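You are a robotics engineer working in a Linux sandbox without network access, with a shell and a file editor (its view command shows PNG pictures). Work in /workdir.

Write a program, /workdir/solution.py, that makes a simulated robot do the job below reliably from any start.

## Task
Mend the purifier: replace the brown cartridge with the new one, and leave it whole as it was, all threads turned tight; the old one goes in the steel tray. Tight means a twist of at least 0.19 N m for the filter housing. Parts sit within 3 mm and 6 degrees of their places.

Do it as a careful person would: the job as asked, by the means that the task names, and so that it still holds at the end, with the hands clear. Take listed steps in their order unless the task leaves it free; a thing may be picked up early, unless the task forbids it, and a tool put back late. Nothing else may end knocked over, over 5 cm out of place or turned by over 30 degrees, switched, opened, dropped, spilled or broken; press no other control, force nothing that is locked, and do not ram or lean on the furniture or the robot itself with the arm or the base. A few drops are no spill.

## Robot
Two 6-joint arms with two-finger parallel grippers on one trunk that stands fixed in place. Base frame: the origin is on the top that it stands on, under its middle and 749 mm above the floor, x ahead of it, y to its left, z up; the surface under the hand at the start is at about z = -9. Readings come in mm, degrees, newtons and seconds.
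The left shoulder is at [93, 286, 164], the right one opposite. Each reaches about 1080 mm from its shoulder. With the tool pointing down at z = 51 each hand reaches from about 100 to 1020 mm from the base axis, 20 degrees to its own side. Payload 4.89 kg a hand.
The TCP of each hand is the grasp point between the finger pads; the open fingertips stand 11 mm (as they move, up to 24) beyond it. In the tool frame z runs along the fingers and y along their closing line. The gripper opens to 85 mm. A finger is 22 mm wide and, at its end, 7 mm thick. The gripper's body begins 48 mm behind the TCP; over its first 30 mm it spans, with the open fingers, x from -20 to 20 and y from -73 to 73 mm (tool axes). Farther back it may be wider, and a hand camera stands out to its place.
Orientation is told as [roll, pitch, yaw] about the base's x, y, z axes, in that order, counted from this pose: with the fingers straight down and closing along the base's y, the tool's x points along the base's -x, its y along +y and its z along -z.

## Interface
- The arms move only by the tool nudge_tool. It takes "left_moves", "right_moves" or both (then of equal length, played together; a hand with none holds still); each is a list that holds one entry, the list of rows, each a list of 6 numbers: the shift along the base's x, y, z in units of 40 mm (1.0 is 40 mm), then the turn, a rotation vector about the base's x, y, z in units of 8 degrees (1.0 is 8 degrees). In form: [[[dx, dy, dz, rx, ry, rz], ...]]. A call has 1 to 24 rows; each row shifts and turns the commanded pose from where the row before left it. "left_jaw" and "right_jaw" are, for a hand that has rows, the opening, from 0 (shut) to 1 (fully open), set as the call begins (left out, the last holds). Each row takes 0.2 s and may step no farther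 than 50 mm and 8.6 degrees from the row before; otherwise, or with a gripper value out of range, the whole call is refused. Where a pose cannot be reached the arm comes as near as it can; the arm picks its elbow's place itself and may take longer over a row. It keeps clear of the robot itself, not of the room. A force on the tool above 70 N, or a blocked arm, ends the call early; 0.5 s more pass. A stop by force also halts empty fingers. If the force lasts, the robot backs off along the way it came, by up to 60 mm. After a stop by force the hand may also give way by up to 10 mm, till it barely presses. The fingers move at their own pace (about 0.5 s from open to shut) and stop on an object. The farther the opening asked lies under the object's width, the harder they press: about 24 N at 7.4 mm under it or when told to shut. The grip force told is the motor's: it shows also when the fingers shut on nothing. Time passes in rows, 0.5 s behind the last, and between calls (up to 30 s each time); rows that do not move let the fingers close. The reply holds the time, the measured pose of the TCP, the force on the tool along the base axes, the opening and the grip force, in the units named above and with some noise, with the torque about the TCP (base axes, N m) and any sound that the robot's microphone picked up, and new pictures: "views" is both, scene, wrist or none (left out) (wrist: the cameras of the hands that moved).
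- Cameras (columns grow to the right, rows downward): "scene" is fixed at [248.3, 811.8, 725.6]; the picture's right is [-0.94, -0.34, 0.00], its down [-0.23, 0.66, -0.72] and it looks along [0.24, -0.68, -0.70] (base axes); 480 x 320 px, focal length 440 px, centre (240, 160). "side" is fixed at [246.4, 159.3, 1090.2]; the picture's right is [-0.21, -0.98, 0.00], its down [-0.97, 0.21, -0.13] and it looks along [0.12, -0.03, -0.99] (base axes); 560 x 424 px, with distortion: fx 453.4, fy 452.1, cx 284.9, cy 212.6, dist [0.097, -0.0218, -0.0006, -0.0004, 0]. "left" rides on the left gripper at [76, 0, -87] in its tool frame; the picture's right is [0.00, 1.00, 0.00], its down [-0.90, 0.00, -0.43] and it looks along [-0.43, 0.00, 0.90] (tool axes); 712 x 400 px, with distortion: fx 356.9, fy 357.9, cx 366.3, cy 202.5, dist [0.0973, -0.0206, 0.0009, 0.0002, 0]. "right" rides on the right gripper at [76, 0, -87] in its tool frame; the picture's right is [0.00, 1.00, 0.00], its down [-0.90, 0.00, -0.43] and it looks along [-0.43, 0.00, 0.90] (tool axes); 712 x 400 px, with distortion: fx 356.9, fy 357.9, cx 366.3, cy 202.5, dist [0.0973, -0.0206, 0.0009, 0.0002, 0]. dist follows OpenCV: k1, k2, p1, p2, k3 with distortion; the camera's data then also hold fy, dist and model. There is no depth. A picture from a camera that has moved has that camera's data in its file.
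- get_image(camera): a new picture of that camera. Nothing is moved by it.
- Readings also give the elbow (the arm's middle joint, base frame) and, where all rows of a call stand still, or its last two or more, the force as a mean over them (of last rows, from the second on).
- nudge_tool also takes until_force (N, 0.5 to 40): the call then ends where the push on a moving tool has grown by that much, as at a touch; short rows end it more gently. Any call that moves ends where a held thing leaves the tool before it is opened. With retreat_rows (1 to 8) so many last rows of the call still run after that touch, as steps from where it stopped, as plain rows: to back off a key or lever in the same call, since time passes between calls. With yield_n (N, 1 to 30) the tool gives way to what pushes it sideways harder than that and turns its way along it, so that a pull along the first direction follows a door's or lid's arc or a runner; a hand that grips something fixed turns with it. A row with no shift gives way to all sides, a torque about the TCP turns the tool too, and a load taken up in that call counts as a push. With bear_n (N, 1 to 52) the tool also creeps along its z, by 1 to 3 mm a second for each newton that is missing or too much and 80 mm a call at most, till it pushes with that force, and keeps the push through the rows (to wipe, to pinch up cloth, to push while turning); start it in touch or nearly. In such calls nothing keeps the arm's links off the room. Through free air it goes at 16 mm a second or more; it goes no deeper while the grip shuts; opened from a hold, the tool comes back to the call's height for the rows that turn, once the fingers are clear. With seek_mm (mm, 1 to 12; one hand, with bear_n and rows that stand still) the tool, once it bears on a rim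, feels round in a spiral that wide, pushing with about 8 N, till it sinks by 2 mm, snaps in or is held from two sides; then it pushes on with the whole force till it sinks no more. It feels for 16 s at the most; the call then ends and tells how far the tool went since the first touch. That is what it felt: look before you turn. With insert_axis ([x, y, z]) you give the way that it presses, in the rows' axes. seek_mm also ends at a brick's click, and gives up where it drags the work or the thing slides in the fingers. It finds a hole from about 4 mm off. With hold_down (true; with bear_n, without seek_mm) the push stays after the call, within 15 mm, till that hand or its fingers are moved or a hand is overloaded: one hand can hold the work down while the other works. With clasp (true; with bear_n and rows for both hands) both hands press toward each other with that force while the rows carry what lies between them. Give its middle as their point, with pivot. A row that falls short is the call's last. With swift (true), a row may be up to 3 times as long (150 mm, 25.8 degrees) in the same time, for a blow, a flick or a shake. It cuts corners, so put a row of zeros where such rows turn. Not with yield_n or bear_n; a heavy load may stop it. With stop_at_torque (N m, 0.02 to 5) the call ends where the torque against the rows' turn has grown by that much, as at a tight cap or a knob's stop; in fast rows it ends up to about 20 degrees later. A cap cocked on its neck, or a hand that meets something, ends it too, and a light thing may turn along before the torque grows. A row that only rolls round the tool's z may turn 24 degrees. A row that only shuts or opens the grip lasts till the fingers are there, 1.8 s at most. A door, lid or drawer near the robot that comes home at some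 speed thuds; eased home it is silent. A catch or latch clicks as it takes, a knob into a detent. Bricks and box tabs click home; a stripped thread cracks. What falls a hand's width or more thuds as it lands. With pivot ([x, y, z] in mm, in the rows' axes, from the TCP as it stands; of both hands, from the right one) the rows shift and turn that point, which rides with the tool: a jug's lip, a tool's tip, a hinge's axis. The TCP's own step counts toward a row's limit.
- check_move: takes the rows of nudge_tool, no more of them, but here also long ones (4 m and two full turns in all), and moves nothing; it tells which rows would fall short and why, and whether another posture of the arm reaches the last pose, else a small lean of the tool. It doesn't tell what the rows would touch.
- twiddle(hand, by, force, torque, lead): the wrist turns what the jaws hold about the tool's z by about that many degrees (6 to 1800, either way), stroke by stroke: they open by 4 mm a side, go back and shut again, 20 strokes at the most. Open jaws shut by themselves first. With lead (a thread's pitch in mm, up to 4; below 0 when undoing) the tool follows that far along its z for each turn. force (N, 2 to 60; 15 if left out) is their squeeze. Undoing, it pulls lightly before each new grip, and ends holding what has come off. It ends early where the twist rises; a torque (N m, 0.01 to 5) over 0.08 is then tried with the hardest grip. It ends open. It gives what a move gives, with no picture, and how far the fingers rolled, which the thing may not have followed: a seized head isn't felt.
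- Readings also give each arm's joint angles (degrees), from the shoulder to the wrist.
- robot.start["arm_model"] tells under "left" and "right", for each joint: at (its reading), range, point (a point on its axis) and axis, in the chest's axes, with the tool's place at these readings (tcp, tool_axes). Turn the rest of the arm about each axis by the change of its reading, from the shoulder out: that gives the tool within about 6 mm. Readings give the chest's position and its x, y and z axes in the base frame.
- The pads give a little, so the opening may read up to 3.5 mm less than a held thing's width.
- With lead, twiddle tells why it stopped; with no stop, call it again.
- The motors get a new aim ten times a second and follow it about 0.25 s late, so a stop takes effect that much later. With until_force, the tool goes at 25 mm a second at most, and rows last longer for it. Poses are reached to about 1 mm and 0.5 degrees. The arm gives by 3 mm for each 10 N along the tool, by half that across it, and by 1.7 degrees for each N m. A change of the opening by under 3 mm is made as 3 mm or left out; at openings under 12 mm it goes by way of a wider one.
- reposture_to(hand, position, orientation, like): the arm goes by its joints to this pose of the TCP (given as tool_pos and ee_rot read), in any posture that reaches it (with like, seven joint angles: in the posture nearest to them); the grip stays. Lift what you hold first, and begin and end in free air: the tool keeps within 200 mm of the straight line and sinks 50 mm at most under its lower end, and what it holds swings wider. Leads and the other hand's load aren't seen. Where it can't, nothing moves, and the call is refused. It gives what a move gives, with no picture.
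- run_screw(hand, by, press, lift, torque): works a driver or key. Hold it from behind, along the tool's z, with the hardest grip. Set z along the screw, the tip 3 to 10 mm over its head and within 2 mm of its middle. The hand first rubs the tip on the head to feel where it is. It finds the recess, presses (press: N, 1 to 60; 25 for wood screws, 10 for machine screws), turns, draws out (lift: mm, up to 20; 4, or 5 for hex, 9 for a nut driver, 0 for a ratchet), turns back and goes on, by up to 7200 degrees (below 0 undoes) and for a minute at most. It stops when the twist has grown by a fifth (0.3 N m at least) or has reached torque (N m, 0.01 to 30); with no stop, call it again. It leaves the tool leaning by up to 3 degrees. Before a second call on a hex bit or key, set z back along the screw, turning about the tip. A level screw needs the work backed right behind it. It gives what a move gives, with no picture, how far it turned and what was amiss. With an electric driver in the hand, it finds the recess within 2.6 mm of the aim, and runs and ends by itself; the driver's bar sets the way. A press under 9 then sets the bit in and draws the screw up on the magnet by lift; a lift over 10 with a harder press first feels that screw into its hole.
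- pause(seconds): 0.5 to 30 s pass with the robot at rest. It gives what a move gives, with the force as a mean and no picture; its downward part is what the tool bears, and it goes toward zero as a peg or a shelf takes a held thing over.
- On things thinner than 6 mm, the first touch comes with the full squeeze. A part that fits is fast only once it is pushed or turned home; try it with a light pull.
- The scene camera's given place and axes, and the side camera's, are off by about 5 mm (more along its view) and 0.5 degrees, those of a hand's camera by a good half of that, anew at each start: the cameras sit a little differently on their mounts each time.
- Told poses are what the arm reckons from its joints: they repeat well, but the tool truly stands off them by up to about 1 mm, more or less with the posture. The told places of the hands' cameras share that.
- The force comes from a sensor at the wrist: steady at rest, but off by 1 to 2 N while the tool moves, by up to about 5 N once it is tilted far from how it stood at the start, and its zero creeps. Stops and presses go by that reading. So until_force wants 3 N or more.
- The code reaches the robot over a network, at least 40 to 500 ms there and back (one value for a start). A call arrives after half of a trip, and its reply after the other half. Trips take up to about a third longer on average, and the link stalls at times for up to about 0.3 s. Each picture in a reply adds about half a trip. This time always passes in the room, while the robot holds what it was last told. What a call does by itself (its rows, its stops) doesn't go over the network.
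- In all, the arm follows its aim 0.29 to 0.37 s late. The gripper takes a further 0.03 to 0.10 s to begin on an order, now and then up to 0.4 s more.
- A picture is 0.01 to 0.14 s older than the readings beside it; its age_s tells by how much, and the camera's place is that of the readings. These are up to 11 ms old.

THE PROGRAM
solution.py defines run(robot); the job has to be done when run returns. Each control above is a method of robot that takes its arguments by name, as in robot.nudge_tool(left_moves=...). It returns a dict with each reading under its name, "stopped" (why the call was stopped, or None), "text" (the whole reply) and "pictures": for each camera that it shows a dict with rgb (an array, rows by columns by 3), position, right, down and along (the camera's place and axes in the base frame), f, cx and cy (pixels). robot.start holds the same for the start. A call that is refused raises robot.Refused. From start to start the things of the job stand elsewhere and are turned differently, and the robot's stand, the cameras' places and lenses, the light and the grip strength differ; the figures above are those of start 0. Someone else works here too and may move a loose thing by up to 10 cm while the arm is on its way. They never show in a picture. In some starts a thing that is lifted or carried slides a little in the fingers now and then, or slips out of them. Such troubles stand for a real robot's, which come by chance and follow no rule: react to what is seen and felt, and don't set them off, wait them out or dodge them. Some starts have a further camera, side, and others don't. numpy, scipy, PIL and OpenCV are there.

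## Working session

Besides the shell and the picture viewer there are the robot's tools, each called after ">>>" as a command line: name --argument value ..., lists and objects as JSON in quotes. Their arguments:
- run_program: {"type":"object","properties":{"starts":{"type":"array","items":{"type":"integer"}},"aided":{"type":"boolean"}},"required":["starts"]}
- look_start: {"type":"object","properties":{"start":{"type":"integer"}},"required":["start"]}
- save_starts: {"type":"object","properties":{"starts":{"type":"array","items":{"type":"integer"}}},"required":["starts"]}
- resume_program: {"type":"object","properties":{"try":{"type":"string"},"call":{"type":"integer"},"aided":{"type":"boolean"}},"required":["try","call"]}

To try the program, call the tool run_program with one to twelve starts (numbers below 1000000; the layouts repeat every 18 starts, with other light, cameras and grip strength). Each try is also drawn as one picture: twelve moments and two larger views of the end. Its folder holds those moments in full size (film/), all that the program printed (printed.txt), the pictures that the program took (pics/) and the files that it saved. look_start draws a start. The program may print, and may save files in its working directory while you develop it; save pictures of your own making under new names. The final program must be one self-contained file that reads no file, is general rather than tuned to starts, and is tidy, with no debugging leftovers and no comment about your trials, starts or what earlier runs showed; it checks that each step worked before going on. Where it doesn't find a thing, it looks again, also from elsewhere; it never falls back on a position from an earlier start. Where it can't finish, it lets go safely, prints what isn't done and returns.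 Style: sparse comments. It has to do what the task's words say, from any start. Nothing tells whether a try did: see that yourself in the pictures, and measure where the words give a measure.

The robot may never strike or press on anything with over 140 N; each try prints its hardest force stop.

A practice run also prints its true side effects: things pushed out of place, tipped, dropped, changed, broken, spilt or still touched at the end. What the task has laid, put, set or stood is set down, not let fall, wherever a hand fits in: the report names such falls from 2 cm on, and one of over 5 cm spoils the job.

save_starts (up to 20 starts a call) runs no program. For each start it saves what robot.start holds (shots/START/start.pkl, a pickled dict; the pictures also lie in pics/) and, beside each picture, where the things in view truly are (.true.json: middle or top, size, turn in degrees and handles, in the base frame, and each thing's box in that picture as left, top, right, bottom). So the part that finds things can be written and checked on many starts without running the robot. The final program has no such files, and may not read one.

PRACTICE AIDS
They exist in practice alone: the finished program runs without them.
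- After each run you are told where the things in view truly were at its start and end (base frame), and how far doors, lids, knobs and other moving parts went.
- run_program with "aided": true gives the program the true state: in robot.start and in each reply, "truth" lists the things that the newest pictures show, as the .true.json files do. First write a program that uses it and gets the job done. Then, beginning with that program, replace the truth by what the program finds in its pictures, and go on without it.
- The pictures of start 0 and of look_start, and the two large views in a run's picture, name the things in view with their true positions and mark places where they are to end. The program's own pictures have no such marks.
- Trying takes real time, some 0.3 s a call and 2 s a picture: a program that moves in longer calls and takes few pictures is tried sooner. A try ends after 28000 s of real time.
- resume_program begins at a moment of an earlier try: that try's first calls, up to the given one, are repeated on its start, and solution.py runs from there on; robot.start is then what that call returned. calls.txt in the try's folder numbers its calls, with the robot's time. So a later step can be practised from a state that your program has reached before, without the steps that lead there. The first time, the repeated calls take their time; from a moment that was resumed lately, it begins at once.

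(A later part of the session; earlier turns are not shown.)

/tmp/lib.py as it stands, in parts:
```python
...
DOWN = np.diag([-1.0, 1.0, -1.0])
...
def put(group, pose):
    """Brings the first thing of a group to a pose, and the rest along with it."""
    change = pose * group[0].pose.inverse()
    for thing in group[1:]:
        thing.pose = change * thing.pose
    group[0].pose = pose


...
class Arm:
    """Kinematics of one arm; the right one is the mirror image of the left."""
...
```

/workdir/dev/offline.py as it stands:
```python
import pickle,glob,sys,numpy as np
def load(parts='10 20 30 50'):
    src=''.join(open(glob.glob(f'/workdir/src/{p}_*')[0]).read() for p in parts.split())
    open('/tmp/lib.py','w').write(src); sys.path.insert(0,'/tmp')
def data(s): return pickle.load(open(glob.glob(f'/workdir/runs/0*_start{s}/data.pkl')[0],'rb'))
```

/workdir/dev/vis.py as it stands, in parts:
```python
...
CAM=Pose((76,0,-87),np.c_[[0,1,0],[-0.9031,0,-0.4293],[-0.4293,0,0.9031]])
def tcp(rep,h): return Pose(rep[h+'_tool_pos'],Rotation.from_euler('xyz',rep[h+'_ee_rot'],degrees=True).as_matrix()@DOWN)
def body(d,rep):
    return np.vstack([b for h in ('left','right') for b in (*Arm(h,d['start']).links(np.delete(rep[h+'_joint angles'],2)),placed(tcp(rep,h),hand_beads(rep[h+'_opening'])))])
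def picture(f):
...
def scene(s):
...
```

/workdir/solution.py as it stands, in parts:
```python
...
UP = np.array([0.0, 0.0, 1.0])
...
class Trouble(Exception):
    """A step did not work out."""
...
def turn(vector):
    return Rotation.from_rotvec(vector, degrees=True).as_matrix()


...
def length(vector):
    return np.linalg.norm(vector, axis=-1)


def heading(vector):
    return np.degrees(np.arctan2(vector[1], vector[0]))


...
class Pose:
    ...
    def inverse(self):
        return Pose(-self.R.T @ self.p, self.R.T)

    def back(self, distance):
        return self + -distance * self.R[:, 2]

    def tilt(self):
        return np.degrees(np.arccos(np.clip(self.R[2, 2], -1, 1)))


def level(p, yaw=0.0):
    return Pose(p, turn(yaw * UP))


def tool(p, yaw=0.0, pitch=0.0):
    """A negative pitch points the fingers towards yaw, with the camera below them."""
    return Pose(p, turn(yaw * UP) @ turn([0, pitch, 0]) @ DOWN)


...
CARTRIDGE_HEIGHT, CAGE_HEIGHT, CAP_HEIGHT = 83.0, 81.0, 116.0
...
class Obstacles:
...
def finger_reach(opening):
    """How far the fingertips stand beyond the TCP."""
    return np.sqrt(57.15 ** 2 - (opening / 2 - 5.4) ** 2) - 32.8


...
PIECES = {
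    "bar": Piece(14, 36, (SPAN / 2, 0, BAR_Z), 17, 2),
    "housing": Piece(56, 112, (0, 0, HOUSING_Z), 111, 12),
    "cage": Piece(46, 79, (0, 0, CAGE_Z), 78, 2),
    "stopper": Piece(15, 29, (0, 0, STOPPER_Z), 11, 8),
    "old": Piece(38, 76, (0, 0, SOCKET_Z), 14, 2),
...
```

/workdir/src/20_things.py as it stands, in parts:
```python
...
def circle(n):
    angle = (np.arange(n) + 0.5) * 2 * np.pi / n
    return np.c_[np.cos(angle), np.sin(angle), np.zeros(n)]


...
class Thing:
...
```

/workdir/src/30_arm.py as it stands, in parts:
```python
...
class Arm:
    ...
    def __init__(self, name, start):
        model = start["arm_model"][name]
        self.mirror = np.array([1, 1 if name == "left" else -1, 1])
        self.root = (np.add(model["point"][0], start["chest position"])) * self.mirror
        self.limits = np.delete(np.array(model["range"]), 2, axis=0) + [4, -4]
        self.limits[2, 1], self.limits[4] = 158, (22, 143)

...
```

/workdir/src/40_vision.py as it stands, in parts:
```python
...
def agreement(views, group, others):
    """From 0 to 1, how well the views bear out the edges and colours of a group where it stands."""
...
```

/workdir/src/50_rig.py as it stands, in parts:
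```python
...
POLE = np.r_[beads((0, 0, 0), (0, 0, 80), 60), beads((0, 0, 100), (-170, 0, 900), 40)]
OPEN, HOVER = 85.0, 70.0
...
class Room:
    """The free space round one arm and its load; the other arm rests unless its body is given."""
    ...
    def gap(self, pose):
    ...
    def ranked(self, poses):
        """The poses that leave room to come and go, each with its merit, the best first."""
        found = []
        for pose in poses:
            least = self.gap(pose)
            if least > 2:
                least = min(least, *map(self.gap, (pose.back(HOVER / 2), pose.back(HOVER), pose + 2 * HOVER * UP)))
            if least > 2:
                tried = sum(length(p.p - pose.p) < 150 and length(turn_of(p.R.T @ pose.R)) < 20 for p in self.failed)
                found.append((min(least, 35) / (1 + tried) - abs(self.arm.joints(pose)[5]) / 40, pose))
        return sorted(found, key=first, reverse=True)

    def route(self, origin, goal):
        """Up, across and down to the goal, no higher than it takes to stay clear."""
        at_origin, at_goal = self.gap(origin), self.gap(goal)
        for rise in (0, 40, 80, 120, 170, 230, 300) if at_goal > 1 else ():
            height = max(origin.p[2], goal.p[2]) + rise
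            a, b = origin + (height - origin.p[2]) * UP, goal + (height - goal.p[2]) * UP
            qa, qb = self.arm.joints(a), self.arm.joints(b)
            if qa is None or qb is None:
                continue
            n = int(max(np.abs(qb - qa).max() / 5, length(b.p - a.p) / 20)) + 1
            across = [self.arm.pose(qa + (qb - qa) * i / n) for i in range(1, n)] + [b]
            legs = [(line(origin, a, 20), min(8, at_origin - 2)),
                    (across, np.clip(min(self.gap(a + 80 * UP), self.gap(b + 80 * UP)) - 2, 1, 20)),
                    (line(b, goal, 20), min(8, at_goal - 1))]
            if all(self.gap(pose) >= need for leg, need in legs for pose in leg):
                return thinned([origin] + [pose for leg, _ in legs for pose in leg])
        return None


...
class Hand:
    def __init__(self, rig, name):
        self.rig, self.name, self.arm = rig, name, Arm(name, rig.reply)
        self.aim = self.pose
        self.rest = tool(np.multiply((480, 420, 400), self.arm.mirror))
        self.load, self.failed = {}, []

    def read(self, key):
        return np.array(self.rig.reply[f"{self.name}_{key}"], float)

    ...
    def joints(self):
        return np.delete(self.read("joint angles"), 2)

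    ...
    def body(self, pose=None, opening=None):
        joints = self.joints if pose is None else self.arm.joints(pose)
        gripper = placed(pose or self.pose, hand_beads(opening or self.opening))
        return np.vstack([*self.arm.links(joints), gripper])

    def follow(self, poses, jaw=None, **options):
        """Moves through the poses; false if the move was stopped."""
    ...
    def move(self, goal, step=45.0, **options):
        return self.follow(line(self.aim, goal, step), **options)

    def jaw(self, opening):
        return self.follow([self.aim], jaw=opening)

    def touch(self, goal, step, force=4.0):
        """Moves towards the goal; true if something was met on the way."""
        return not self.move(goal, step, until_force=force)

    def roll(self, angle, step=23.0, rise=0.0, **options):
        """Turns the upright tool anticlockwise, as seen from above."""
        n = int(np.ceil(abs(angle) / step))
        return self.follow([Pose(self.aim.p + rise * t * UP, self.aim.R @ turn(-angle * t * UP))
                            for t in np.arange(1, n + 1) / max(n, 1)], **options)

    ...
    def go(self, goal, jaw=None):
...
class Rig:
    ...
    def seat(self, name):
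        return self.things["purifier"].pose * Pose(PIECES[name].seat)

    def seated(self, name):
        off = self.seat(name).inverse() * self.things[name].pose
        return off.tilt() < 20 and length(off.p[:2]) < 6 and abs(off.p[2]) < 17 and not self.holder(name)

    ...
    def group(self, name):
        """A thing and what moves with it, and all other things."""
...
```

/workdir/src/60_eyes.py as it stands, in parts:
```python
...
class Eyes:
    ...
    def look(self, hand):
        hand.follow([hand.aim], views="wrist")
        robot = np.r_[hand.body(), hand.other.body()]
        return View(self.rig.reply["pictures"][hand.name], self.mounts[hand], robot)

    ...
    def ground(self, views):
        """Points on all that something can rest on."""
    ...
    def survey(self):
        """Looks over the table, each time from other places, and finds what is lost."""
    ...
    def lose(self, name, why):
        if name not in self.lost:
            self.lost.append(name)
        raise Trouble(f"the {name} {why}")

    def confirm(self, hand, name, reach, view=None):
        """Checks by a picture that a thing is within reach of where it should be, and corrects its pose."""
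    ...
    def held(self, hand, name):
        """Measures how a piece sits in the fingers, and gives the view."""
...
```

```bash
cd /workdir && cp src/70_job.py dev/70_job_old.txt && python3 - <<'E'
f='src/60_eyes.py'; s=open(f).read()
s=s.replace('''        hand.follow([hand.aim], views="wrist")
''','''        hand.follow([hand.aim], views="wrist")
        hand.aim = hand.pose
''')
open(f,'w').write(s)
E
cat > src/70_job.py <<'E'


# ---------------------------------------------------------------- handling the pieces

SPARE = 18.0
LEAD, TIGHT = 2.5, 0.30
FEELING = np.r_[np.zeros((1, 3)), 1.1 * circle(6), 2.2 * circle(10)]


def turns(name):
    return range(0, 360, 180 if name == "bar" else 30)


class Worker:
    def __init__(self, robot):
        self.rig = Rig(robot)
        self.eyes, self.things = Eyes(self.rig), self.rig.things
        self.reserved = np.zeros((0, 4))

    def room(self, hand, name, load=None):
        ignore = self.rig.nested(name) + ["housing"] * (name == "bar" and self.rig.seated(name))
        return Room(hand, PIECES[name].width + SPARE, ignore, load)

    def clear(self, hand):
        if length(hand.aim.p - hand.rest.p) > 5:
            hand.go(hand.rest, OPEN)

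    def grasp(self, hand, name, grip, watch=None):
        watched = self.things[watch or name]
        relative = watched.pose.inverse() * grip
        hand.go(grip.back(HOVER), PIECES[name].width + SPARE)
        self.eyes.confirm(hand, watched.name, 12)
        hand.move((watched.pose * relative).back(HOVER))
        hand.engaged = True
        if hand.touch(watched.pose * relative, 5, force=6):
            hand.failed.append(hand.aim)
            self.eyes.lose(watched.name, "cannot be reached: the fingers met something")
        self.eyes.confirm(hand, watched.name, 4)
        hand.move(watched.pose * relative)
        self.close(hand, name)

    def close(self, hand, name):
        hand.jaw(PIECES[name].width - 14)
        self.check_grip(hand, name)

    def check_grip(self, hand, name):
        if abs(hand.opening - PIECES[name].width) > 4:
            hand.load = {}
            self.eyes.lose(name, "is not in the fingers")

    def release(self, hand):
        hand.load = {}
        hand.jaw(hand.opening + SPARE)
        hand.move(hand.aim.back(HOVER), 20)
        hand.engaged = False

    def lift(self, hand, name):
        height = PIECES[name].entry + 20 if self.rig.seated(name) else 25
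        hand.load = {thing.name: hand.pose.inverse() * thing.pose for thing in self.rig.group(name)[0]}
        low = hand.aim
        if hand.touch(low + height * UP, 5, force=10):
            self.check_grip(hand, name)
            hand.touch(low, 5, force=10)
            hand.load = {}
            raise Trouble(f"the {name} does not come free")
        hand.engaged = False
        self.check_grip(hand, name)

    def fetch(self, name, hands):
        """Takes a piece by its top and lifts it; gives the hand that has it."""
        if self.rig.holder(name):
            return self.rig.holder(name)
        if self.things[name].pose.tilt() > 20:
            self.stand_up(name)
        pose = self.things[name].pose
        grips = [tool(pose(PIECES[name].grip * UP), heading(pose.R[:, 0]) + yaw) for yaw in turns(name)]
        for hand in hands:
            for _, grip in self.room(hand, name).ranked(grips)[:1]:
                self.clear(hand.other)
                self.grasp(hand, name, grip)
                if name == "housing" and self.rig.seated(name):
                    self.unscrew(hand)
                self.lift(hand, name)
                return hand
        self.eyes.lose(name, "leaves no room for a hand")

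    def spots(self, name):
        """Free places on the table from which the left hand can take a piece again, the handiest first."""
        left, grid, nested = self.rig.left, self.eyes.bare, self.rig.nested(name)
        obstacles = Obstacles([thing for thing in self.things.values() if thing.name not in nested])
        gaps = np.min([obstacles.gaps(np.c_[grid + z * UP, np.zeros(len(grid))]) for z in (10, 120)], axis=0)
        for spheres in (self.reserved, POLE):
            away = length(grid[:, None] + 100 * UP - spheres[:, :3]) - spheres[:, 3]
            gaps = np.minimum(gaps, away.min(axis=1, initial=1e3))
        for hand in self.rig.hands:
            gaps = np.minimum(gaps, length((grid - hand.arm.root * hand.arm.mirror)[:, :2]) - 200)
        chosen = []
        for i in np.argsort(0.15 * length(grid - self.things["purifier"].pose.p) - np.minimum(gaps, 80)):
            if gaps[i] > 55 and all(length(grid[i] - spot) > 45 for spot in chosen):
                chosen.append(grid[i])
                grips = [tool(grid[i] + PIECES[name].grip * UP, yaw) for yaw in (0, 90, 180, 270)]
                if self.room(left, name).ranked(grips):
                    yield grid[i]

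    def parking(self, hand, name, offset, origin):
        room = self.room(hand, name, {name: offset})
        for spot in islice(self.spots(name), 25):
            goals = [level(spot, yaw) * offset.inverse() for yaw in range(0, 360, 30)]
            for merit, goal in room.ranked(goals)[:3]:
                if merit > 8 and room.route(origin, goal + 50 * UP):
                    return goal * offset
        return None

    def set_down(self, hand, name, place, ground=None):
        """Stands a held piece at a place on the table, or in the thing named as its ground."""
        hand.go(place * hand.load[name].inverse() + (70 if ground else 45) * UP)
        self.check_grip(hand, name)
        view = self.eyes.held(hand, name)
        if ground:
            self.eyes.confirm(hand, ground, 8, view)
        goal = place * hand.load[name].inverse()
        hand.move(goal + (hand.aim.p - goal.p) * UP)
        if hand.touch(goal + 8 * UP, 5) or not hand.touch(goal + -12 * UP, 1):
            self.check_grip(hand, name)
            self.reserved = np.r_[self.reserved, [np.r_[place(100 * UP), 0]]]
            raise Trouble(f"the {name} did not meet the ground where it should")
        self.check_grip(hand, name)
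        self.release(hand)
        put(self.rig.group(name)[0], place)
        self.eyes.confirm(hand, name, 12)

    def park(self, hand, name):
        place = self.parking(hand, name, hand.load[name], hand.aim)
        if place is None:
            raise Trouble(f"there is no free place for the {name}")
        self.set_down(hand, name, place)

    def stand_up(self, name):
        """Takes a lying piece with the hand leaning towards its top, and sets it on its foot."""
        thing = self.things[name]
        height = {"housing": CAP_HEIGHT, "cage": CAGE_HEIGHT}.get(name, CARTRIDGE_HEIGHT)
        poses = [thing.pose]
        if name in ("old", "new"):
            poses.append(thing.pose * Pose(height * UP, turn([180, 0, 0])))
        rooms, options = {hand: self.room(hand, name) for hand in self.rig.hands}, []
        for pose, lean, side, swing in product(poses, (45, 30, 15), (0, 1), (0, -15, 15)):
            point, axis = pose(0.65 * height * UP), pose.R[:, 2]
            grip = tool(point, heading(axis) + 180 * side, lean * (1 - 2 * side))
            grip = Pose(point, turn(axis * swing) @ grip.R).back(finger_reach(PIECES[name].width) - 9)
            options += [(min(merit, 25) + lean / 10 - abs(swing) + 10 * (hand is self.rig.left), hand, grip, pose)
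                        for hand in rooms for merit, _ in rooms[hand].ranked([grip])]
        for _, hand, grip, pose in sorted(options, key=first, reverse=True):
            if rooms[hand].route(hand.aim, grip.back(HOVER)):
                place = self.parking(hand, name, grip.inverse() * pose, grip + 25 * UP)
                if place:
                    thing.pose = pose
                    self.clear(hand.other)
                    self.grasp(hand, name, grip)
                    self.lift(hand, name)
                    return self.set_down(hand, name, place)
        self.eyes.lose(name, "lies where no hand can stand it up")

    def insert(self, name):
        """Brings a piece down on its seat and keeps hold of it."""
        hand, piece = self.fetch(name, self.rig.hands), PIECES[name]
        room = Room(hand, piece.width + SPARE, PIECES)
        goals = [self.rig.seat(name) * level((0, 0, 0), yaw) * hand.load[name].inverse() for yaw in turns(name)]
        options = room.ranked(goals[:1] * (name in ("bar", "cage"))) or room.ranked(goals)
        if not options:
            self.park(hand, name)
            raise Trouble(f"there is no room to put the {name} in with this grip")
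        twist = self.rig.seat(name).inverse() * options[0][1] * hand.load[name]
        hand.go(options[0][1] + (piece.entry + 25) * UP)
        for shift in FEELING:
            self.check_grip(hand, name)
            self.eyes.confirm(hand, "purifier", 4, self.eyes.held(hand, name))
            goal = self.rig.seat(name) * twist * hand.load[name].inverse() + shift
            hand.move(goal + (hand.aim.p - goal.p) * UP)
            met = hand.touch(goal + -6 * UP, 2)
            self.check_grip(hand, name)
            height = hand.pose.p[2] - goal.p[2]
            if met and height < piece.slack:
                put(self.rig.group(name)[0], self.rig.seat(name) * twist + (name == "housing") * height * UP)
                hand.load, hand.engaged = {}, True
                return hand
            hand.move(hand.aim + 5 * UP)
        hand.move(goal + (piece.entry + 25) * UP, 10)
        self.park(hand, name)
        raise Trouble(f"the {name} does not go onto its seat")

    def swing(self, hand, way):
        """How far the upright tool can roll, anticlockwise for a way of 1."""
        room, angle = Room(hand, PIECES["housing"].width + 12, PIECES), 0
        while (way * hand.joints[5] + angle < 155
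               and room.gap(hand.aim * level((0, 0, 0), -way * (angle + 10))) > 1):
            angle += 10
        return way * angle

    def regrip(self, hand, way):
        """Takes a fresh, upright hold of the housing, with the wrist wound back."""
        hand.jaw(PIECES["housing"].width + 12)
        hand.aim = hand.pose
        hand.move(tool(self.things["housing"].pose(PIECES["housing"].grip * UP), heading(-hand.aim.R[:, 0])))
        hand.roll(self.swing(hand, -way))
        self.close(hand, "housing")

    def stroke(self, hand, way, step, torque):
        """Turns the housing along its thread; gives the angle, and whether the torque ended it."""
        angle, before = self.swing(hand, way), hand.joints[5]
        free = hand.roll(angle, step, LEAD * angle / 360, stop_at_torque=torque)
        angle = hand.joints[5] - before
        self.things["housing"].pose += LEAD * angle / 360 * UP
        return abs(angle), not free

    def unscrew(self, hand):
        for _ in range(8):
            self.regrip(hand, 1)
            self.stroke(hand, 1, 23, 1.2)
            low = hand.aim
            caught = hand.touch(low + 5 * UP, 0.6)
            hand.move(low, 2)
            if not caught:
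                return
        raise Trouble("the housing does not come off its thread")

    def tighten(self, hand):
        turned = 0.0
        for _ in range(8):
            self.regrip(hand, -1)
            angle, stopped = self.stroke(hand, -1, 10, 0.12)
            turned += angle
            while stopped and hand.joints[5] > -170:
                hand.roll(-3)
                twist = hand.twist()
                if twist > TIGHT and hand.twist() > TIGHT:
                    if turned < 540:
                        raise Trouble("the housing binds before it is down")
                    return
                stopped = twist > 0.08
        raise Trouble("the housing does not get tight")


# ---------------------------------------------------------------- the job

class Job(Worker):
    def side_hold(self):
        """One hand and its pose to hold the cage from the side, and the other's to draw the stopper."""
        cage, options = self.things["cage"].pose, []
        holds = [tool(cage(55 * UP), yaw, -55).back(4) for yaw in range(0, 360, 10)]
        knob = cage((CAGE_HEIGHT + PIECES["stopper"].grip) * UP)
        ignore = [name for name in PIECES if self.rig.seated(name)]
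        for hand in self.rig.hands:
            for merit, hold in Room(hand, PIECES["cage"].width + SPARE, ignore).ranked(holds):
                other = hand.body(hold, PIECES["cage"].width)
                room = Room(hand.other, PIECES["stopper"].width + SPARE, PIECES, other=other)
                pulls = [tool(knob, heading(hold.R[:, 2]) + yaw) for yaw in (180, 150, 210)]
                options += [(merit, hand, hold, pull) for pull in pulls
                            if min(room.gap(pull), room.gap(pull.back(HOVER))) > 6]
        if not options:
            raise Trouble("there is no room to hold the cage")
        return max(options, key=first)[1:]

    def prepare(self):
        hand, hold, _ = self.side_hold()
        self.reserved = np.vstack([hand.body(hold.back(distance), OPEN) for distance in (0, HOVER)])

    def take_off(self, name):
        if self.rig.seated(name) or self.rig.holder(name):
            self.park(self.fetch(name, self.rig.hands), name)

    def draw_stopper(self):
        holder, hold, pull = self.side_hold()
        puller = holder.other
        self.clear(puller)
        self.grasp(holder, "cage", hold)
        self.grasp(puller, "stopper", pull, watch="cage")
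        low = puller.aim
        if not puller.move(low + 22 * UP, 2) or puller.opening < PIECES["stopper"].width - 4:
            raise Trouble("the stopper did not come out")
        puller.touch(low + 7.5 * UP, 1, force=3)
        self.things["stopper"].pose = self.things["cage"].pose + (CAGE_HEIGHT + 4.8) * UP
        self.release(puller)
        self.clear(puller)
        self.release(holder)
        self.reserved = np.zeros((0, 4))

    def tray_places(self, hand, offset):
        room, found = Room(hand, PIECES["old"].width + SPARE, ["old", "tray"]), []
        for x, y in product((0, -32, 32), (0, -22, 22)):
            spot = self.things["tray"].pose((x, y, TRAY_FLOOR))
            goals = [level(spot, yaw) * offset.inverse() for yaw in turns("old")]
            found += [(merit - np.hypot(x, y) / 6, goal * offset) for merit, goal in room.ranked(goals)]
        return [place for merit, place in sorted(found, key=first, reverse=True) if merit > 4]

    def discard(self):
        if np.all(np.abs(self.things["tray"].pose.inverse()(self.things["old"].centre)) < (62, 52, 50)):
            if not self.rig.holder("old"):
                return
        upright = tool(PIECES["old"].grip * UP).inverse()
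        hand = self.fetch("old", [hand for hand in self.rig.hands if self.tray_places(hand, upright)])
        for place in self.tray_places(hand, hand.load["old"])[:1]:
            return self.set_down(hand, "old", place, "tray")
        self.park(hand, "old")
        raise Trouble(f"the {hand.name} hand has no room at the tray")

    def put_on(self, name):
        if not self.rig.seated(name):
            hand = self.insert(name)
            self.release(hand)
            self.eyes.confirm(hand, name, 3)

    def press_stopper(self):
        top = self.things["cage"].pose((CAGE_HEIGHT + 13 + finger_reach(0)) * UP)
        for hand in self.rig.hands:
            for _, home in Room(hand, 0, PIECES).ranked([tool(top, yaw) for yaw in turns("stopper")])[:1]:
                self.clear(hand.other)
                hand.go(home + 30 * UP, 0)
                hand.move(home + 11 * UP)
                hand.touch(home + -8 * UP, 0.6)
                for force in (25, 33, 40):
                    hand.touch(home + -20 * UP, 1, force=force)
                    height = hand.pose.p[2] - home.p[2]
                    if height < 2:
                        break
                hand.move(home + 50 * UP)
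                if abs(height) > 2.5:
                    raise Trouble("the stopper does not go home")
                self.things["stopper"].pose = self.rig.seat("stopper")
                return
        raise Trouble("no hand has room at the stopper")

    def close_housing(self):
        hand = self.insert("housing")
        self.tighten(hand)
        self.things["housing"].pose = self.rig.seat("housing")
        self.release(hand)
        self.eyes.confirm(hand, "housing", 3)

    def withdraw(self):
        for hand in self.rig.hands:
            self.clear(hand)

    def steps(self):
        return [("find the things", self.prepare),
                ("take the locking bar off", self.take_off, "bar"),
                ("unscrew the housing", self.take_off, "housing"),
                ("draw the stopper", self.draw_stopper),
                ("take the cage off", self.take_off, "cage"),
                ("put the brown cartridge in the tray", self.discard),
                ("put the new cartridge in", self.put_on, "new"),
                ("put the cage back", self.put_on, "cage"),
                ("press the stopper home", self.press_stopper),
                ("screw the housing tight", self.close_housing),
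                ("put the locking bar back", self.put_on, "bar"),
                ("take the hands away", self.withdraw)]

    def back_off(self):
        """Lets go of whatever is not being carried, the upper hand first."""
        for hand in sorted(self.rig.hands, key=lambda hand: -hand.aim.p[2]):
            if hand.engaged and not hand.load:
                self.release(hand)
                self.clear(hand)
            for name in list(hand.load)[:1]:
                with suppress(Trouble):
                    self.check_grip(hand, name)

    def attempt(self, what, step, *arguments):
        for _ in range(5):
            try:
                self.back_off()
                if self.eyes.lost:
                    self.eyes.survey()
                step(*arguments)
                return True
            except (Trouble, self.rig.robot.Refused) as trouble:
                print(f"Trying to {what}: {trouble}")
        return False

    def give_up(self):
        with suppress(Trouble, self.rig.robot.Refused):
            self.back_off()
            for hand in self.rig.hands:
                for name in list(hand.load)[:1]:
                    self.park(hand, name)
            self.withdraw()


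def run(robot):
    job = Job(robot)
    steps = job.steps()
    while steps and job.attempt(*steps[0]):
        del steps[0]
    if steps:
        job.give_up()
        print("Not done: " + ", ".join(map(first, steps)))
    else:
        print("The cartridge is replaced and the purifier is closed.")
E
sed -i 's/        self.load, self.failed = {}, \[\]/        self.load, self.engaged, self.failed = {}, False, []/' src/50_rig.py
cat > dev/spy.py <<'E'


# ---- development only
import sys, time, pickle, traceback
np.set_printoptions(precision=1, suppress=True, linewidth=200)
NAMES = dict(purifier='purifier base', bar='locking bar', housing='filter housing', cage='guard cage', stopper='bore stopper', old='brown cartridge', new='new cartridge', stand='peg stand', tray='steel tray')
MID = dict(bar=16, housing=66.5, cage=40.5, stopper=1, old=41.5, new=41.5, stand=13, tray=20)
class S: log = None; rig = None; score = []; n = 0; rec = []
def log(*a): print('%6.1f' % S.rig.reply['clock'], *a, file=S.log, flush=True)
def err(name):
    if name not in NAMES: return ''
    mid = S.rig.things[name].pose((75, 0, 93) if name == 'purifier' else (0, 0, MID[name]))
    c = [np.array(t['centre']) for t in S.rig.reply.get('truth', []) if t['name'] == NAMES[name]]
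    return 'err %s' % min((mid - p for p in c), key=length) if c else ''
def spy(cls, fn, after):
    old = getattr(cls, fn)
    def new(self, *a, **k):
        before = {n: t.pose for n, t in S.rig.things.items()}; r = 'FAIL'; t = time.process_time()
        try:
            r = old(self, *a, **k); return r
        finally: after(self, a, r, before, time.process_time() - t)
    setattr(cls, fn, new)
_best = best_fit
def best_fit(*a):
    r = _best(*a); S.score.append(r); return r
_look = Eyes.look
def look(self, hand):
    S.view = v = _look(self, hand); S.n += 1; v.n = S.n
    p = dict(self.rig.reply['pictures'][hand.name]); p['rgb'] = cv2.imencode('.png', np.asarray(p['rgb']))[1]
    pickle.dump(dict(pic=p, hand=hand.name, robot=v.robot, pose=vars(hand.pose), mount=vars(v.mount), things={n: vars(t.pose) for n, t in self.things.items()}, lost=list(self.lost), table=self.rig.table, truth=self.rig.reply.get('truth')), open('v%03d.pkl' % S.n, 'wb'))
    return v
Eyes.look = look
def moved(name, before): return S.rig.things[name].pose.p - before[name].p
spy(Eyes, 'confirm', lambda s, a, r, b, t: log(' confirm v%d' % S.n, a[0].name[0], a[1], '%.2f' % S.score[-1], moved(a[1], b), err(a[1]), r or ''))
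spy(Eyes, 'held', lambda s, a, r, b, t: log(' held v%d' % S.n, a[1], '%.2f' % agreement([S.view], *S.rig.group(a[1])), a[0].load[a[1]].p, np.degrees(a[0].load[a[1]].R[:2, 2]), 'open %.1f' % a[0].opening, err(a[1]), '%.1fs' % t))
spy(Eyes, 'search', lambda s, a, r, b, t: log(' search', a[1], '%.2f' % S.score[-1], s.things[a[1]].pose.p, 'tilt %.0f' % s.things[a[1]].pose.tilt(), err(a[1]), r or '', '%.0fs' % t))
spy(Eyes, 'mount_by_fingers', lambda s, a, r, b, t: log(' mount', a[0].name, '%.2f' % S.score[-1], s.mounts[a[0]].p, len(a[1])))
spy(Eyes, 'calibrate', lambda s, a, r, b, t: log(' calibrate', moved('purifier', b), s.things['purifier'].pose.p, err('bar'), r or ''))
spy(Hand, 'touch', lambda s, a, r, b, t: r and log('  touch', sys._getframe(2).f_code.co_name, s.pose.p - a[0].p, s.read('wrist_force'), r))
spy(Hand, 'twist', lambda s, a, r, b, t: log('  twist %.2f' % r, s.read('wrist_force'), '%.1f' % s.joints[5]))
spy(Worker, 'stroke', lambda s, a, r, b, t: log('  stroke', r and np.round(r), a[0].pose.p, a[0].read('wrist_force'), a[0].read('wrist_torque')[2]))
spy(Worker, 'close', lambda s, a, r, b, t: log('  close', a[1], '%.1f' % a[0].opening, a[0].read('gripper_force'), a[0].read('wrist_force'), r or ''))
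def heard(s, a, r, b, t):
    for l in S.rig.reply['text'].split('\n'):
        if any(w in l for w in ('thud', 'click', 'crack', 'sound', 'left the', 'out of reach', 'blocked', 'above 70')): log('  TEXT', l[:200])
spy(Hand, 'follow', heard)
_attempt = Job.attempt
def attempt(self, what, *a):
    S.rig = self.rig; log('STEP', what); return _attempt(self, what, *a)
Job.attempt = attempt
_print = print
def print(*a, **k):
    _print(*a, **k)
    if 'file' not in k: log('PRINT', *a)
_run = run
def run(robot):
    S.log = open('log.txt', 'w')
    try: _run(robot)
    except Exception: log(traceback.format_exc()); raise
E
cat > build.sh <<'E'
#!/bin/bash
cd /workdir; cat src/*.py > solution.py; [ "$1" = final ] || cat dev/spy.py >> solution.py; python3 -m py_compile solution.py && wc -l solution.py
E
chmod +x build.sh; ./build.sh; python3 -m pyflakes solution.py 2>&1 | head
```

```text
1358 solution.py
python3.13: No module named pyflakes
```

```bash
cd /workdir/dev && cat > t_fake.py <<'E'
import sys,glob,time,io,contextlib,os
from offline import *
n='lib%d'%os.getpid(); open(f'/tmp/{n}.py','w').write(''.join(open(f).read() for f in sorted(glob.glob('/workdir/src/*.py')))); sys.path.insert(0,'/tmp')
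exec(f'from {n} import *')
import vis
class Fake:
    class Refused(Exception): pass
    def __init__(s,st):
        d,s.th,s.vs=vis.scene(st); s.start=dict(d['start']); s.r=dict(s.start); s.arms={h:Arm(h,s.start) for h in('left','right')}; s.turned=0
    def pause(s,seconds): return dict(s.r,left_wrist_torque=[0,0,.4],right_wrist_torque=[0,0,.4])
    def nudge_tool(s,**k):
        r=dict(s.r); r['stopped']=None; r['text']=''
        for h in s.arms:
            if h+'_moves' not in k: continue
            P=Pose(r[h+'_tool_pos'],Rotation.from_euler('xyz',r[h+'_ee_rot'],degrees=True).as_matrix()@DOWN)
            q0=np.delete(r[h+'_joint angles'],2)
            for row in k[h+'_moves'][0]:
                assert length(row[:3])<=1.25
                P=Pose(P.p+np.array(row[:3])*40,turn(np.array(row[3:])*8)@P.R); r['clock']+=.2
                q=s.arms[h].joints(P); assert q is not None and np.abs(q-q0).max()<40,(q,q0); q0=q
                if k.get('stop_at_torque',1)<.5:
                    s.turned-=row[5]*8
                    if s.turned>1050: r['stopped']='t'; break
            r[h+'_tool_pos']=P.p; r[h+'_ee_rot']=Rotation.from_matrix(P.R@DOWN).as_euler('xyz',degrees=True); r[h+'_joint angles']=np.insert(q,2,0)
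            if h+'_jaw' in k: r[h+'_opening']=k[h+'_jaw']*85
        r['clock']+=.8; s.r=r; return r
def touch(self,goal,step,force=4):
    f=sys._getframe(1).f_code.co_name
    if f=='set_down' and step<2: self.move(goal+12*UP); return True
    if f=='insert': self.move(goal+6*UP); return True
    if f=='press_stopper' and force>5: self.move(goal+20*UP); return True
    self.move(goal); return False
Hand.touch=touch
def survey(s):
    rig=s.rig; f=rig.robot; rig.left.go(tool((350,420,400),0,20)); rig.right.go(tool((350,-310,400),0,20)); rig.left.go(tool((350,130,400),0,20))
    for k,t in f.th.items(): s.things[k]=Thing(k,Pose(t.pose.p,t.pose.R))
    for k in ('cage','stopper'): s.things[k]=Thing(k,rig.seat(k))
    rig.table=s.things['purifier'].pose.p[2]; assert len(s.lost)==5,s.lost; s.lost=[]; s.ground(f.vs[:4])
Eyes.survey=survey; Eyes.confirm=lambda *a:None; Eyes.held=lambda *a:None
Worker.close=lambda s,h,n: h.jaw(PIECES[n].width)
old=Worker.set_down
def sd(s,h,n,p,*a): print('PARK',h.name[0],n,p.p[:2].round().astype(int)); old(s,h,n,p,*a)
Worker.set_down=sd
for st in map(int,sys.argv[1:]) if sys.argv[1:] else range(18,36):
    t=time.time(); f=Fake(st); o=io.StringIO()
    try:
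        with contextlib.redirect_stdout(o): run(f)
    finally: print(st-18,round(f.r['clock']),round(time.time()-t,1),o.getvalue().replace('PARK','').replace('\n',' ').replace('The cartridge is replaced and the purifier is closed.','ok'),flush=True)
E
export OMP_NUM_THREADS=1 OPENBLAS_NUM_THREADS=1; python3 t_fake.py 2>&1 | cut -c1-400
```

```text
0 17 1.0 
Traceback (most recent call last):
  File "/workdir/dev/t_fake.py", line 47, in <module>
    with contextlib.redirect_stdout(o): run(f)
                                        ~~~^^^
  File "/tmp/lib3896.py", line 1293, in run
    while steps and job.attempt(*steps[0]):
                    ~~~~~~~~~~~^^^^^^^^^^^
  File "/tmp/lib3896.py", line 1275, in attempt
    step(*arguments)
    ~~~~^^^^^^^^^^^^
  File "/tmp/lib3896.py", line 1171, in take_off
    self.park(self.fetch(name, self.rig.hands), name)
    ~~~~~~~~~^^^^^^^^^^^^^^^^^^^^^^^^^^^^^^^^^^^^^^^^
  File "/tmp/lib3896.py", line 1035, in park
    place = self.parking(hand, name, hand.load[name], hand.aim)
  File "/tmp/lib3896.py", line 1008, in parking
    room = self.room(hand, name, {name: offset})
  File "/tmp/lib3896.py", line 923, in room
    ignore = self.rig.nested(name) + ["housing"] * (name == "bar" and self.rig.seated(name))
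                                     ~~~~~~~~~~~~^~~~~~~~~~~~~~~~~~~~~~~~~~~~~~~~~~~~~~~~~~~
TypeError: can't multiply sequence by non-int of type 'numpy.bool'
```

```bash
cd /workdir && python3 - <<'E'
f='src/70_job.py'; s=open(f).read()
s=s.replace('''        ignore = self.rig.nested(name) + ["housing"] * (name == "bar" and self.rig.seated(name))
''','''        ignore = [*filter(self.rig.seated, PIECES)] if self.rig.seated(name) else self.rig.nested(name)
''')
s=s.replace('''        ignore = [name for name in PIECES if self.rig.seated(name)]
''','').replace('Room(hand, PIECES["cage"].width + SPARE, ignore).ranked(holds)','self.room(hand, "cage").ranked(holds)')
open(f,'w').write(s)
E
cd dev; export OMP_NUM_THREADS=1 OPENBLAS_NUM_THREADS=1; python3 t_fake.py 2>&1 | cut -c1-400
```

```text
0 267 3.3  l bar [220 190]  l housing [380 -40]  l cage [310 280]  l old [ 281 -192] ok 
1 298 3.8  l bar [460 290]  l housing [ 210 -100]  l cage [330 300]  l old [ 312 -238]  l new [360 400] ok 
2 258 3.3  l bar [130  80]  l housing [400 180]  l cage [340 270]  l old [ 347 -154] ok 
3 307 4.2  l bar [130 150]  l housing [400  90]  l cage [420 450]  l old [ 398 -145]  l new [230 -20] ok 
4 295 3.8  l bar [200  90]  l housing [470 230]  l cage [270 200]  l old [ 251 -293]  l new [ 380 -170] ok 
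5 262 3.0  l bar [380  80]  l housing [140 130]  l cage [380 220]  l old [ 238 -204] ok 
6 298 3.1  l bar [150 100]  l housing [440 170]  l cage [430 280]  r old [ 208 -238]  l new [550 150] ok 
7 294 3.5  l bar [150 -40]  l housing [360  90]  l cage [300 260]  l old [ 256 -213]  r new [ 410 -100] ok 
8 154 3.4  l bar [270 250]  l housing [380   0]  l cage [320 340]  l old [ 250 -223]  l new [580 340] Trying to put the new cartridge in: the left hand has no free way to [580. 340. 142.] Trying to put the new cartridge in: the left hand has no free way to [580. 340. 142.] Trying to put the new cartridge in: the left hand has no free way to [580. 340. 142.] Trying to put the new cartridge in: the 
9 306 4.0  l bar [360  60]  l housing [270 -50]  l cage [360 250]  l old [ 301 -197]  l new [460 460] ok 
10 260 3.3  l bar [170 120]  l housing [200 -30]  l cage [410 270]  l old [ 387 -152] ok 
11 321 3.8  l bar [330  30]  l housing [460 350]  l cage [330 280]  l old [ 278 -211]  l new [ 150 -100] ok 
12 264 3.1  l bar [140 100]  l housing [410 120]  l cage [390 210]  l old [ 362 -151] ok 
13 273 2.8  l bar [350 -90]  l housing [140 100]  l cage [390 100]  l old [ 284 -353] ok 
14 277 3.3  l bar [220 170]  l housing [360 -70]  l cage [420 250]  l old [ 263 -206]  l new [550 330] ok 
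15 267 2.6  l bar [250 160]  l housing [ 350 -100]  l cage [310 290]  r old [ 193 -229] ok 
16 273 3.1  l bar [150 140]  l housing [230  10]  l cage [350 300]  l old [ 269 -185] ok 
17 305 3.4  l bar [390 220]  l housing [150 140]  l cage [430 340]  l old [ 286 -119]  l new [450 440] ok 
```

```bash
cd /workdir && python3 - <<'E'
f='src/70_job.py'; s=open(f).read()
s=s.replace('(70 if ground else 45)','(70 if ground else 50)')
s=s.replace('''        if self.rig.holder(name):
            return self.rig.holder(name)
''','''        if hand := self.rig.holder(name):
            self.clear(hand.other)
            return hand
''')
open(f,'w').write(s)
f='src/50_rig.py'; s=open(f).read()
s=s.replace('for rise in (0, 40, 80, 120, 170, 230, 300) if at_goal > 1 else ():','for margin, rise in product((20, 6), (0, 40, 80, 120, 170, 230, 300)) if at_goal > 1 else ():')
s=s.replace('min(8, at_origin - 2)','min(0.4 * margin, at_origin - 2)').replace('- 2, 1, 20))','- 2, 1, margin))').replace('min(8, at_goal - 1)','min(0.4 * margin, at_goal - 1)')
open(f,'w').write(s)
E
cd dev; export OMP_NUM_THREADS=1 OPENBLAS_NUM_THREADS=1; python3 t_fake.py 26 2>&1 | cut -c1-400; ../build.sh
```

```text
8 154 3.3  l bar [270 250]  l housing [380   0]  l cage [320 340]  l old [ 250 -223]  l new [580 340] Trying to put the new cartridge in: the left hand has no free way to [580. 340. 142.] Trying to put the new cartridge in: the left hand has no free way to [580. 340. 142.] Trying to put the new cartridge in: the left hand has no free way to [580. 340. 142.] Trying to put the new cartridge in: the 
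1358 solution.py
```

```bash
cd /workdir/dev && sed 's/^for st in map/ro=Room.route\ndef route(s,a,b):\n    r=ro(s,a,b)\n    if r is None or abs(b.p[0]-580)<30: print("route",r is not None,a.p,b.p,s.gap(a),s.gap(b),s.arm.joints(a),s.arm.joints(b),[round(s.gap(a+z*UP)) for z in range(0,200,20)],sys._getframe(2).f_code.co_name,file=sys.stderr)\n    return r\nRoom.route=route\nfor st in map/' t_fake.py > /tmp/t.py; PYTHONPATH=. python3 /tmp/t.py 26 2>&1 | cut -c1-330 | head -5
```

```text
Traceback (most recent call last):
  File "/tmp/t.py", line 4, in <module>
    exec(f'from {n} import *')
    ~~~~^^^^^^^^^^^^^^^^^^^^^^
  File "<string>", line 1, in <module>
```

```bash
cd /workdir/dev && cp /tmp/t.py t_tmp.py && python3 t_tmp.py 26 2>&1 | cut -c1-330 | head -5
```

```text
route True [518.66 295.98  52.24] [593.24 340.   103.63] 15.767640255996373 72.62381158852105 [ -4.24   9.33 135.73 158.99  84.38 -21.55] [-4.04 58.36 50.08 33.48 93.91 -1.05] [16, 33, 51, 55, 60, 66, 72, 79, 86, 94] stand_up
route True [518.66 295.98  52.24] [593.24 340.   103.63] 15.767640255996334 72.62381158852112 [ -4.24   9.33 135.73 158.99  84.38 -21.55] [-4.04 58.36 50.08 33.48 93.91 -1.05] [16, 33, 51, 55, 60, 66, 72, 79, 86, 94] set_down
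route False [660.86 340.    71.75] [580. 340. 142.] 47.915061001797426 44.301574085161334 [-3.71 75.68 19.9  20.6  93.59 -0.96] [ -6.     9.64 110.85 120.49  90.    -6.  ] [48, 50, 55, -1000, -1000, -1000, -1000, -1000, -1000, -1000] grasp
route False [660.86 340.    71.75] [580. 340. 142.] 47.915061001797426 44.301574085161334 [-3.71 75.68 19.9  20.6  93.59 -0.96] [ -6.     9.64 110.85 120.49  90.    -6.  ] [48, 50, 55, -1000, -1000, -1000, -1000, -1000, -1000, -1000] grasp
route False [660.86 340.    71.75] [580. 340. 142.] 47.915061001797426 44.301574085161334 [-3.71 75.68 19.9  20.6  93.59 -0.96] [ -6.     9.64 110.85 120.49  90.    -6.  ] [48, 50, 55, -1000, -1000, -1000, -1000, -1000, -1000, -1000] grasp
```

```bash
cd /workdir && python3 - <<'E'
f='src/50_rig.py'; s=open(f).read()
s=s.replace('''                least = min(least, *map(self.gap, (pose.back(HOVER / 2), pose.back(HOVER), pose + 2 * HOVER * UP)))
''','''                ways = ((0.5, 0), (1, 0), (0, 2), (1, 2))
                least = min(least, *(self.gap(pose.back(back * HOVER) + up * HOVER * UP) for back, up in ways))
''')
open(f,'w').write(s)
f='src/30_arm.py'; s=open(f).read()
s=s.replace('self.limits[2, 1], self.limits[4] = 158, (22, 143)','self.limits[2], self.limits[4] = (22, 158), (22, 143)')
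open(f,'w').write(s)
E
cd dev; export OMP_NUM_THREADS=1 OPENBLAS_NUM_THREADS=1; python3 t_fake.py 2>&1 | sed 's/ l bar.* old/ old/' | cut -c1-200; ../build.sh
```

```text
0 267 3.8  old [ 281 -192] ok 
1 298 4.3  old [ 312 -238]  l new [360 400] ok 
2 258 3.6  old [ 347 -154] ok 
3 307 4.7  old [ 398 -145]  l new [230 -20] ok 
4 295 3.9  old [ 251 -293]  l new [ 380 -170] ok 
5 262 3.3  old [ 238 -204] ok 
6 299 3.7  old [ 208 -238]  l new [550 150] ok 
7 294 4.2  old [ 256 -213]  r new [ 410 -100] ok 
8 279 4.6  old [ 250 -223]  l new [580 340] ok 
9 306 4.9  old [ 301 -197]  l new [460 460] ok 
10 260 4.1  old [ 387 -152] ok 
11 320 4.8  old [ 278 -211]  l new [ 150 -100] ok 
12 264 3.7  old [ 362 -151] ok 
13 272 3.3  old [ 269 -337] ok 
14 278 4.3  old [ 263 -206]  l new [550 330] ok 
15 267 3.5  old [ 193 -229] ok 
16 273 4.3  old [ 269 -185] ok 
17 305 4.6  old [ 286 -119]  l new [450 440] ok 
1359 solution.py
```

>>> run_program --starts '[36,37,43,44]' --aided true

```text
start 36: the program ran to its end; ended at 545 s after 238 calls; force stops 0; side effects: none; picture: runs/017_start36/film.png
truly, at the start (base frame, mm): purifier base middle [337.0, 112.0, 92.0], turned -135.0 degrees; new cartridge middle [382.0, 400.0, 53.0], turned 5.0 degrees; carbon block middle [322.0, 98.0, 85.0], turned -135.0 degrees; guard cage middle [390.0, 165.0, 89.0], turned -135.0 degrees; guard cage middle [322.0, 98.0, 89.0], turned -135.0 degrees; locking bar middle [356.0, 131.0, 163.0], turned -135.0 degrees; filter housing middle [390.0, 165.0, 98.0], turned -135.0 degrees; filter housing middle [322.0, 98.0, 98.0], turned -135.0 degrees; brown cartridge middle [390.0, 165.0, 85.0], turned -135.0 degrees; scrap top [281.0, -192.0, 4.0], turned -83.0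 degrees; peg stand middle [398.0, 379.0, 13.0], turned -130.0 degrees; purifier leaflet middle [586.0, 60.0, 132.0], turned -103.0 degrees; steel tray middle [281.0, -192.0, 20.0], turned -83.0 degrees
truly, at the end (base frame, mm): purifier base middle [336.0, 112.0, 92.0], turned -135.0 degrees; new cartridge middle [389.0, 166.0, 85.0], turned -131.0 degrees; carbon block middle [322.0, 98.0, 85.0], turned -135.0 degrees; guard cage middle [389.0, 166.0, 89.0], turned -120.0 degrees; guard cage middle [322.0, 98.0, 89.0], turned -135.0 degrees; locking bar middle [356.0, 132.0, 163.0], turned -135.0 degrees; filter housing middle [389.0, 166.0, 98.0], turned -69.0 degrees; filter housing middle [322.0, 98.0, 98.0], turned -135.0 degrees; brown cartridge middle [281.0, -191.0, 45.0], turned -75.0 degrees; scrap top [281.0, -192.0, 4.0], turned -83.0 degrees; peg stand middle [398.0, 379.0, 13.0], turned -130.0 degrees
The cartridge is replaced and the purifier is closed.

start 37: the program ran to its end; ended at 615 s after 270 calls; force stops 0; side effects: none; picture: runs/017_start37/film.png
truly, at the start (base frame, mm): purifier base middle [236.0, 114.0, 86.0], turned -90.0 degrees; new cartridge middle [298.0, 413.0, 12.0], turned 128.0 degrees; carbon block middle [236.0, 94.0, 79.0], turned -90.0 degrees; guard cage middle [235.0, 189.0, 83.0], turned -90.0 degrees; guard cage middle [236.0, 94.0, 83.0], turned -90.0 degrees; locking bar middle [236.0, 142.0, 157.0], turned -90.0 degrees; filter housing middle [235.0, 189.0, 92.0], turned -90.0 degrees; filter housing middle [236.0, 94.0, 92.0], turned -90.0 degrees; brown cartridge middle [235.0, 189.0, 79.0], turned -90.0 degrees; scrap top [312.0, -238.0, -2.0], turned -78.0 degrees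; purifier leaflet middle [493.0, 6.0, 126.0], turned -80.0 degrees
truly, at the end (base frame, mm): purifier base middle [235.0, 115.0, 86.0], turned -90.0 degrees; new cartridge middle [235.0, 190.0, 79.0], turned -99.0 degrees; carbon block middle [235.0, 95.0, 79.0], turned -90.0 degrees; guard cage middle [235.0, 190.0, 83.0], turned -84.0 degrees; guard cage middle [235.0, 95.0, 83.0], turned -90.0 degrees; locking bar middle [235.0, 143.0, 157.0], turned -90.0 degrees; filter housing middle [235.0, 190.0, 92.0], turned -106.0 degrees; filter housing middle [235.0, 95.0, 92.0], turned -90.0 degrees; brown cartridge middle [311.0, -238.0, 39.0], turned -89.0 degrees; scrap top [312.0, -238.0, -2.0], turned -78.0 degrees
Trying to put the new cartridge in: the left hand was stopped: stopped in row 8 (left hand): the held thing left the tool; the commanded pose is now the measured one
The cartridge is replaced and the purifier is closed.

start 43: the program ran to its end; ended at 409 s after 157 calls; force stops 0; side effects: none; picture: runs/017_start43/film.png
truly, at the start (base frame, mm): purifier base middle [251.0, 51.0, 84.0], turned -69.0 degrees; new cartridge middle [176.0, 473.0, 10.0], turned 28.0 degrees; carbon block middle [258.0, 33.0, 77.0], turned -69.0 degrees; guard cage middle [224.0, 121.0, 81.0], turned -69.0 degrees; guard cage middle [258.0, 33.0, 81.0], turned -69.0 degrees; locking bar middle [241.0, 77.0, 155.0], turned -69.0 degrees; filter housing middle [224.0, 121.0, 90.0], turned -69.0 degrees; filter housing middle [258.0, 33.0, 90.0], turned -69.0 degrees; brown cartridge middle [224.0, 121.0, 77.0], turned -69.0 degrees; scrap top [256.0, -213.0, -4.0], turned -42.0 degrees; purifier leaflet middle [492.0, 202.0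, 124.0], turned -76.0 degrees
truly, at the end (base frame, mm): purifier base middle [251.0, 52.0, 84.0], turned -69.0 degrees; new cartridge middle [176.0, 473.0, 10.0], turned 28.0 degrees; carbon block middle [258.0, 33.0, 77.0], turned -69.0 degrees; guard cage middle [291.0, 259.0, 32.0], turned -37.0 degrees; bore stopper middle [291.0, 260.0, 80.0], turned -35.0 degrees; guard cage middle [258.0, 33.0, 81.0], turned -69.0 degrees; locking bar middle [141.0, -42.0, 8.0], turned -90.0 degrees; filter housing middle [361.0, 89.0, 58.0], turned -8.0 degrees; filter housing middle [258.0, 33.0, 90.0], turned -69.0 degrees; brown cartridge middle [256.0, -215.0, 37.0], turned -91.0 degrees; scrap top [256.0, -213.0, -4.0], turned -42.0 degrees; peg stand middle [210.0, 364.0, 5.0], turned -63.0 degrees; purifier leaflet middle [492.0, 202.0, 124.0], turned -76.0 degrees; small red t-shirt middle [-103.0, 714.0, 31.0], its own corners (two of the hem, then the upper outer ends) [[-146.0, 697.0, -1.0], [-105.0, 700.0, -3.0], [-41.0, 655.0, -3.0], [-147.0, 808.0, -3.0]], the middle of its top edge [-55.0, 740.0, 2.0], 20% lying open; wash tray middle [-101.0, 721.0, 8.0], turned -76.0 degrees
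Trying to put the new cartridge in: the new lies where no hand can stand it up
Trying to put the new cartridge in: the right arm fell short
Trying to put the new cartridge in: the right arm fell short
Trying to put the new cartridge in: the right arm fell short
Trying to put the new cartridge in: the right arm fell short
Not done: put the new cartridge in, put the cage back, press the stopper home, screw the housing tight, put the locking bar back, take the hands away

start 44: the program ran to its end; ended at 736 s after 291 calls; force stops 0; side effects: none; picture: runs/017_start44/film.png
truly, at the start (base frame, mm): purifier base middle [347.0, 151.0, 93.0], turned -139.0 degrees; new cartridge middle [534.0, 291.0, 18.0], turned -108.0 degrees; carbon block middle [332.0, 138.0, 85.0], turned -139.0 degrees; guard cage middle [404.0, 200.0, 89.0], turned -139.0 degrees; guard cage middle [332.0, 138.0, 89.0], turned -139.0 degrees; locking bar middle [368.0, 169.0, 164.0], turned -139.0 degrees; filter housing middle [404.0, 200.0, 98.0], turned -139.0 degrees; filter housing middle [332.0, 138.0, 98.0], turned -139.0 degrees; brown cartridge middle [404.0, 200.0, 85.0], turned -139.0 degrees; scrap top [250.0, -223.0, 4.0], turned -69.0 degrees; purifier leaflet middle [558.0, -8.0, 133.0], turned -106.0 degrees; peg stand middle [449.0, 346.0, 13.0], turned -109.0 degrees
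truly, at the end (base frame, mm): purifier base middle [347.0, 151.0, 93.0], turned -138.0 degrees; new cartridge middle [403.0, 201.0, 85.0], turned -154.0 degrees; carbon block middle [332.0, 138.0, 85.0], turned -138.0 degrees; guard cage middle [403.0, 201.0, 89.0], turned -131.0 degrees; guard cage middle [332.0, 138.0, 89.0], turned -139.0 degrees; locking bar middle [367.0, 170.0, 164.0], turned 42.0 degrees; filter housing middle [403.0, 201.0, 98.0], turned -144.0 degrees; filter housing middle [332.0, 138.0, 98.0], turned -138.0 degrees; brown cartridge middle [249.0, -225.0, 46.0], turned 96.0 degrees; scrap top [250.0, -223.0, 4.0], turned -69.0 degrees; peg stand middle [449.0, 346.0, 13.0], turned -109.0 degrees
Trying to put the locking bar back: the bar is not where it was
The cartridge is replaced and the purifier is closed.
```

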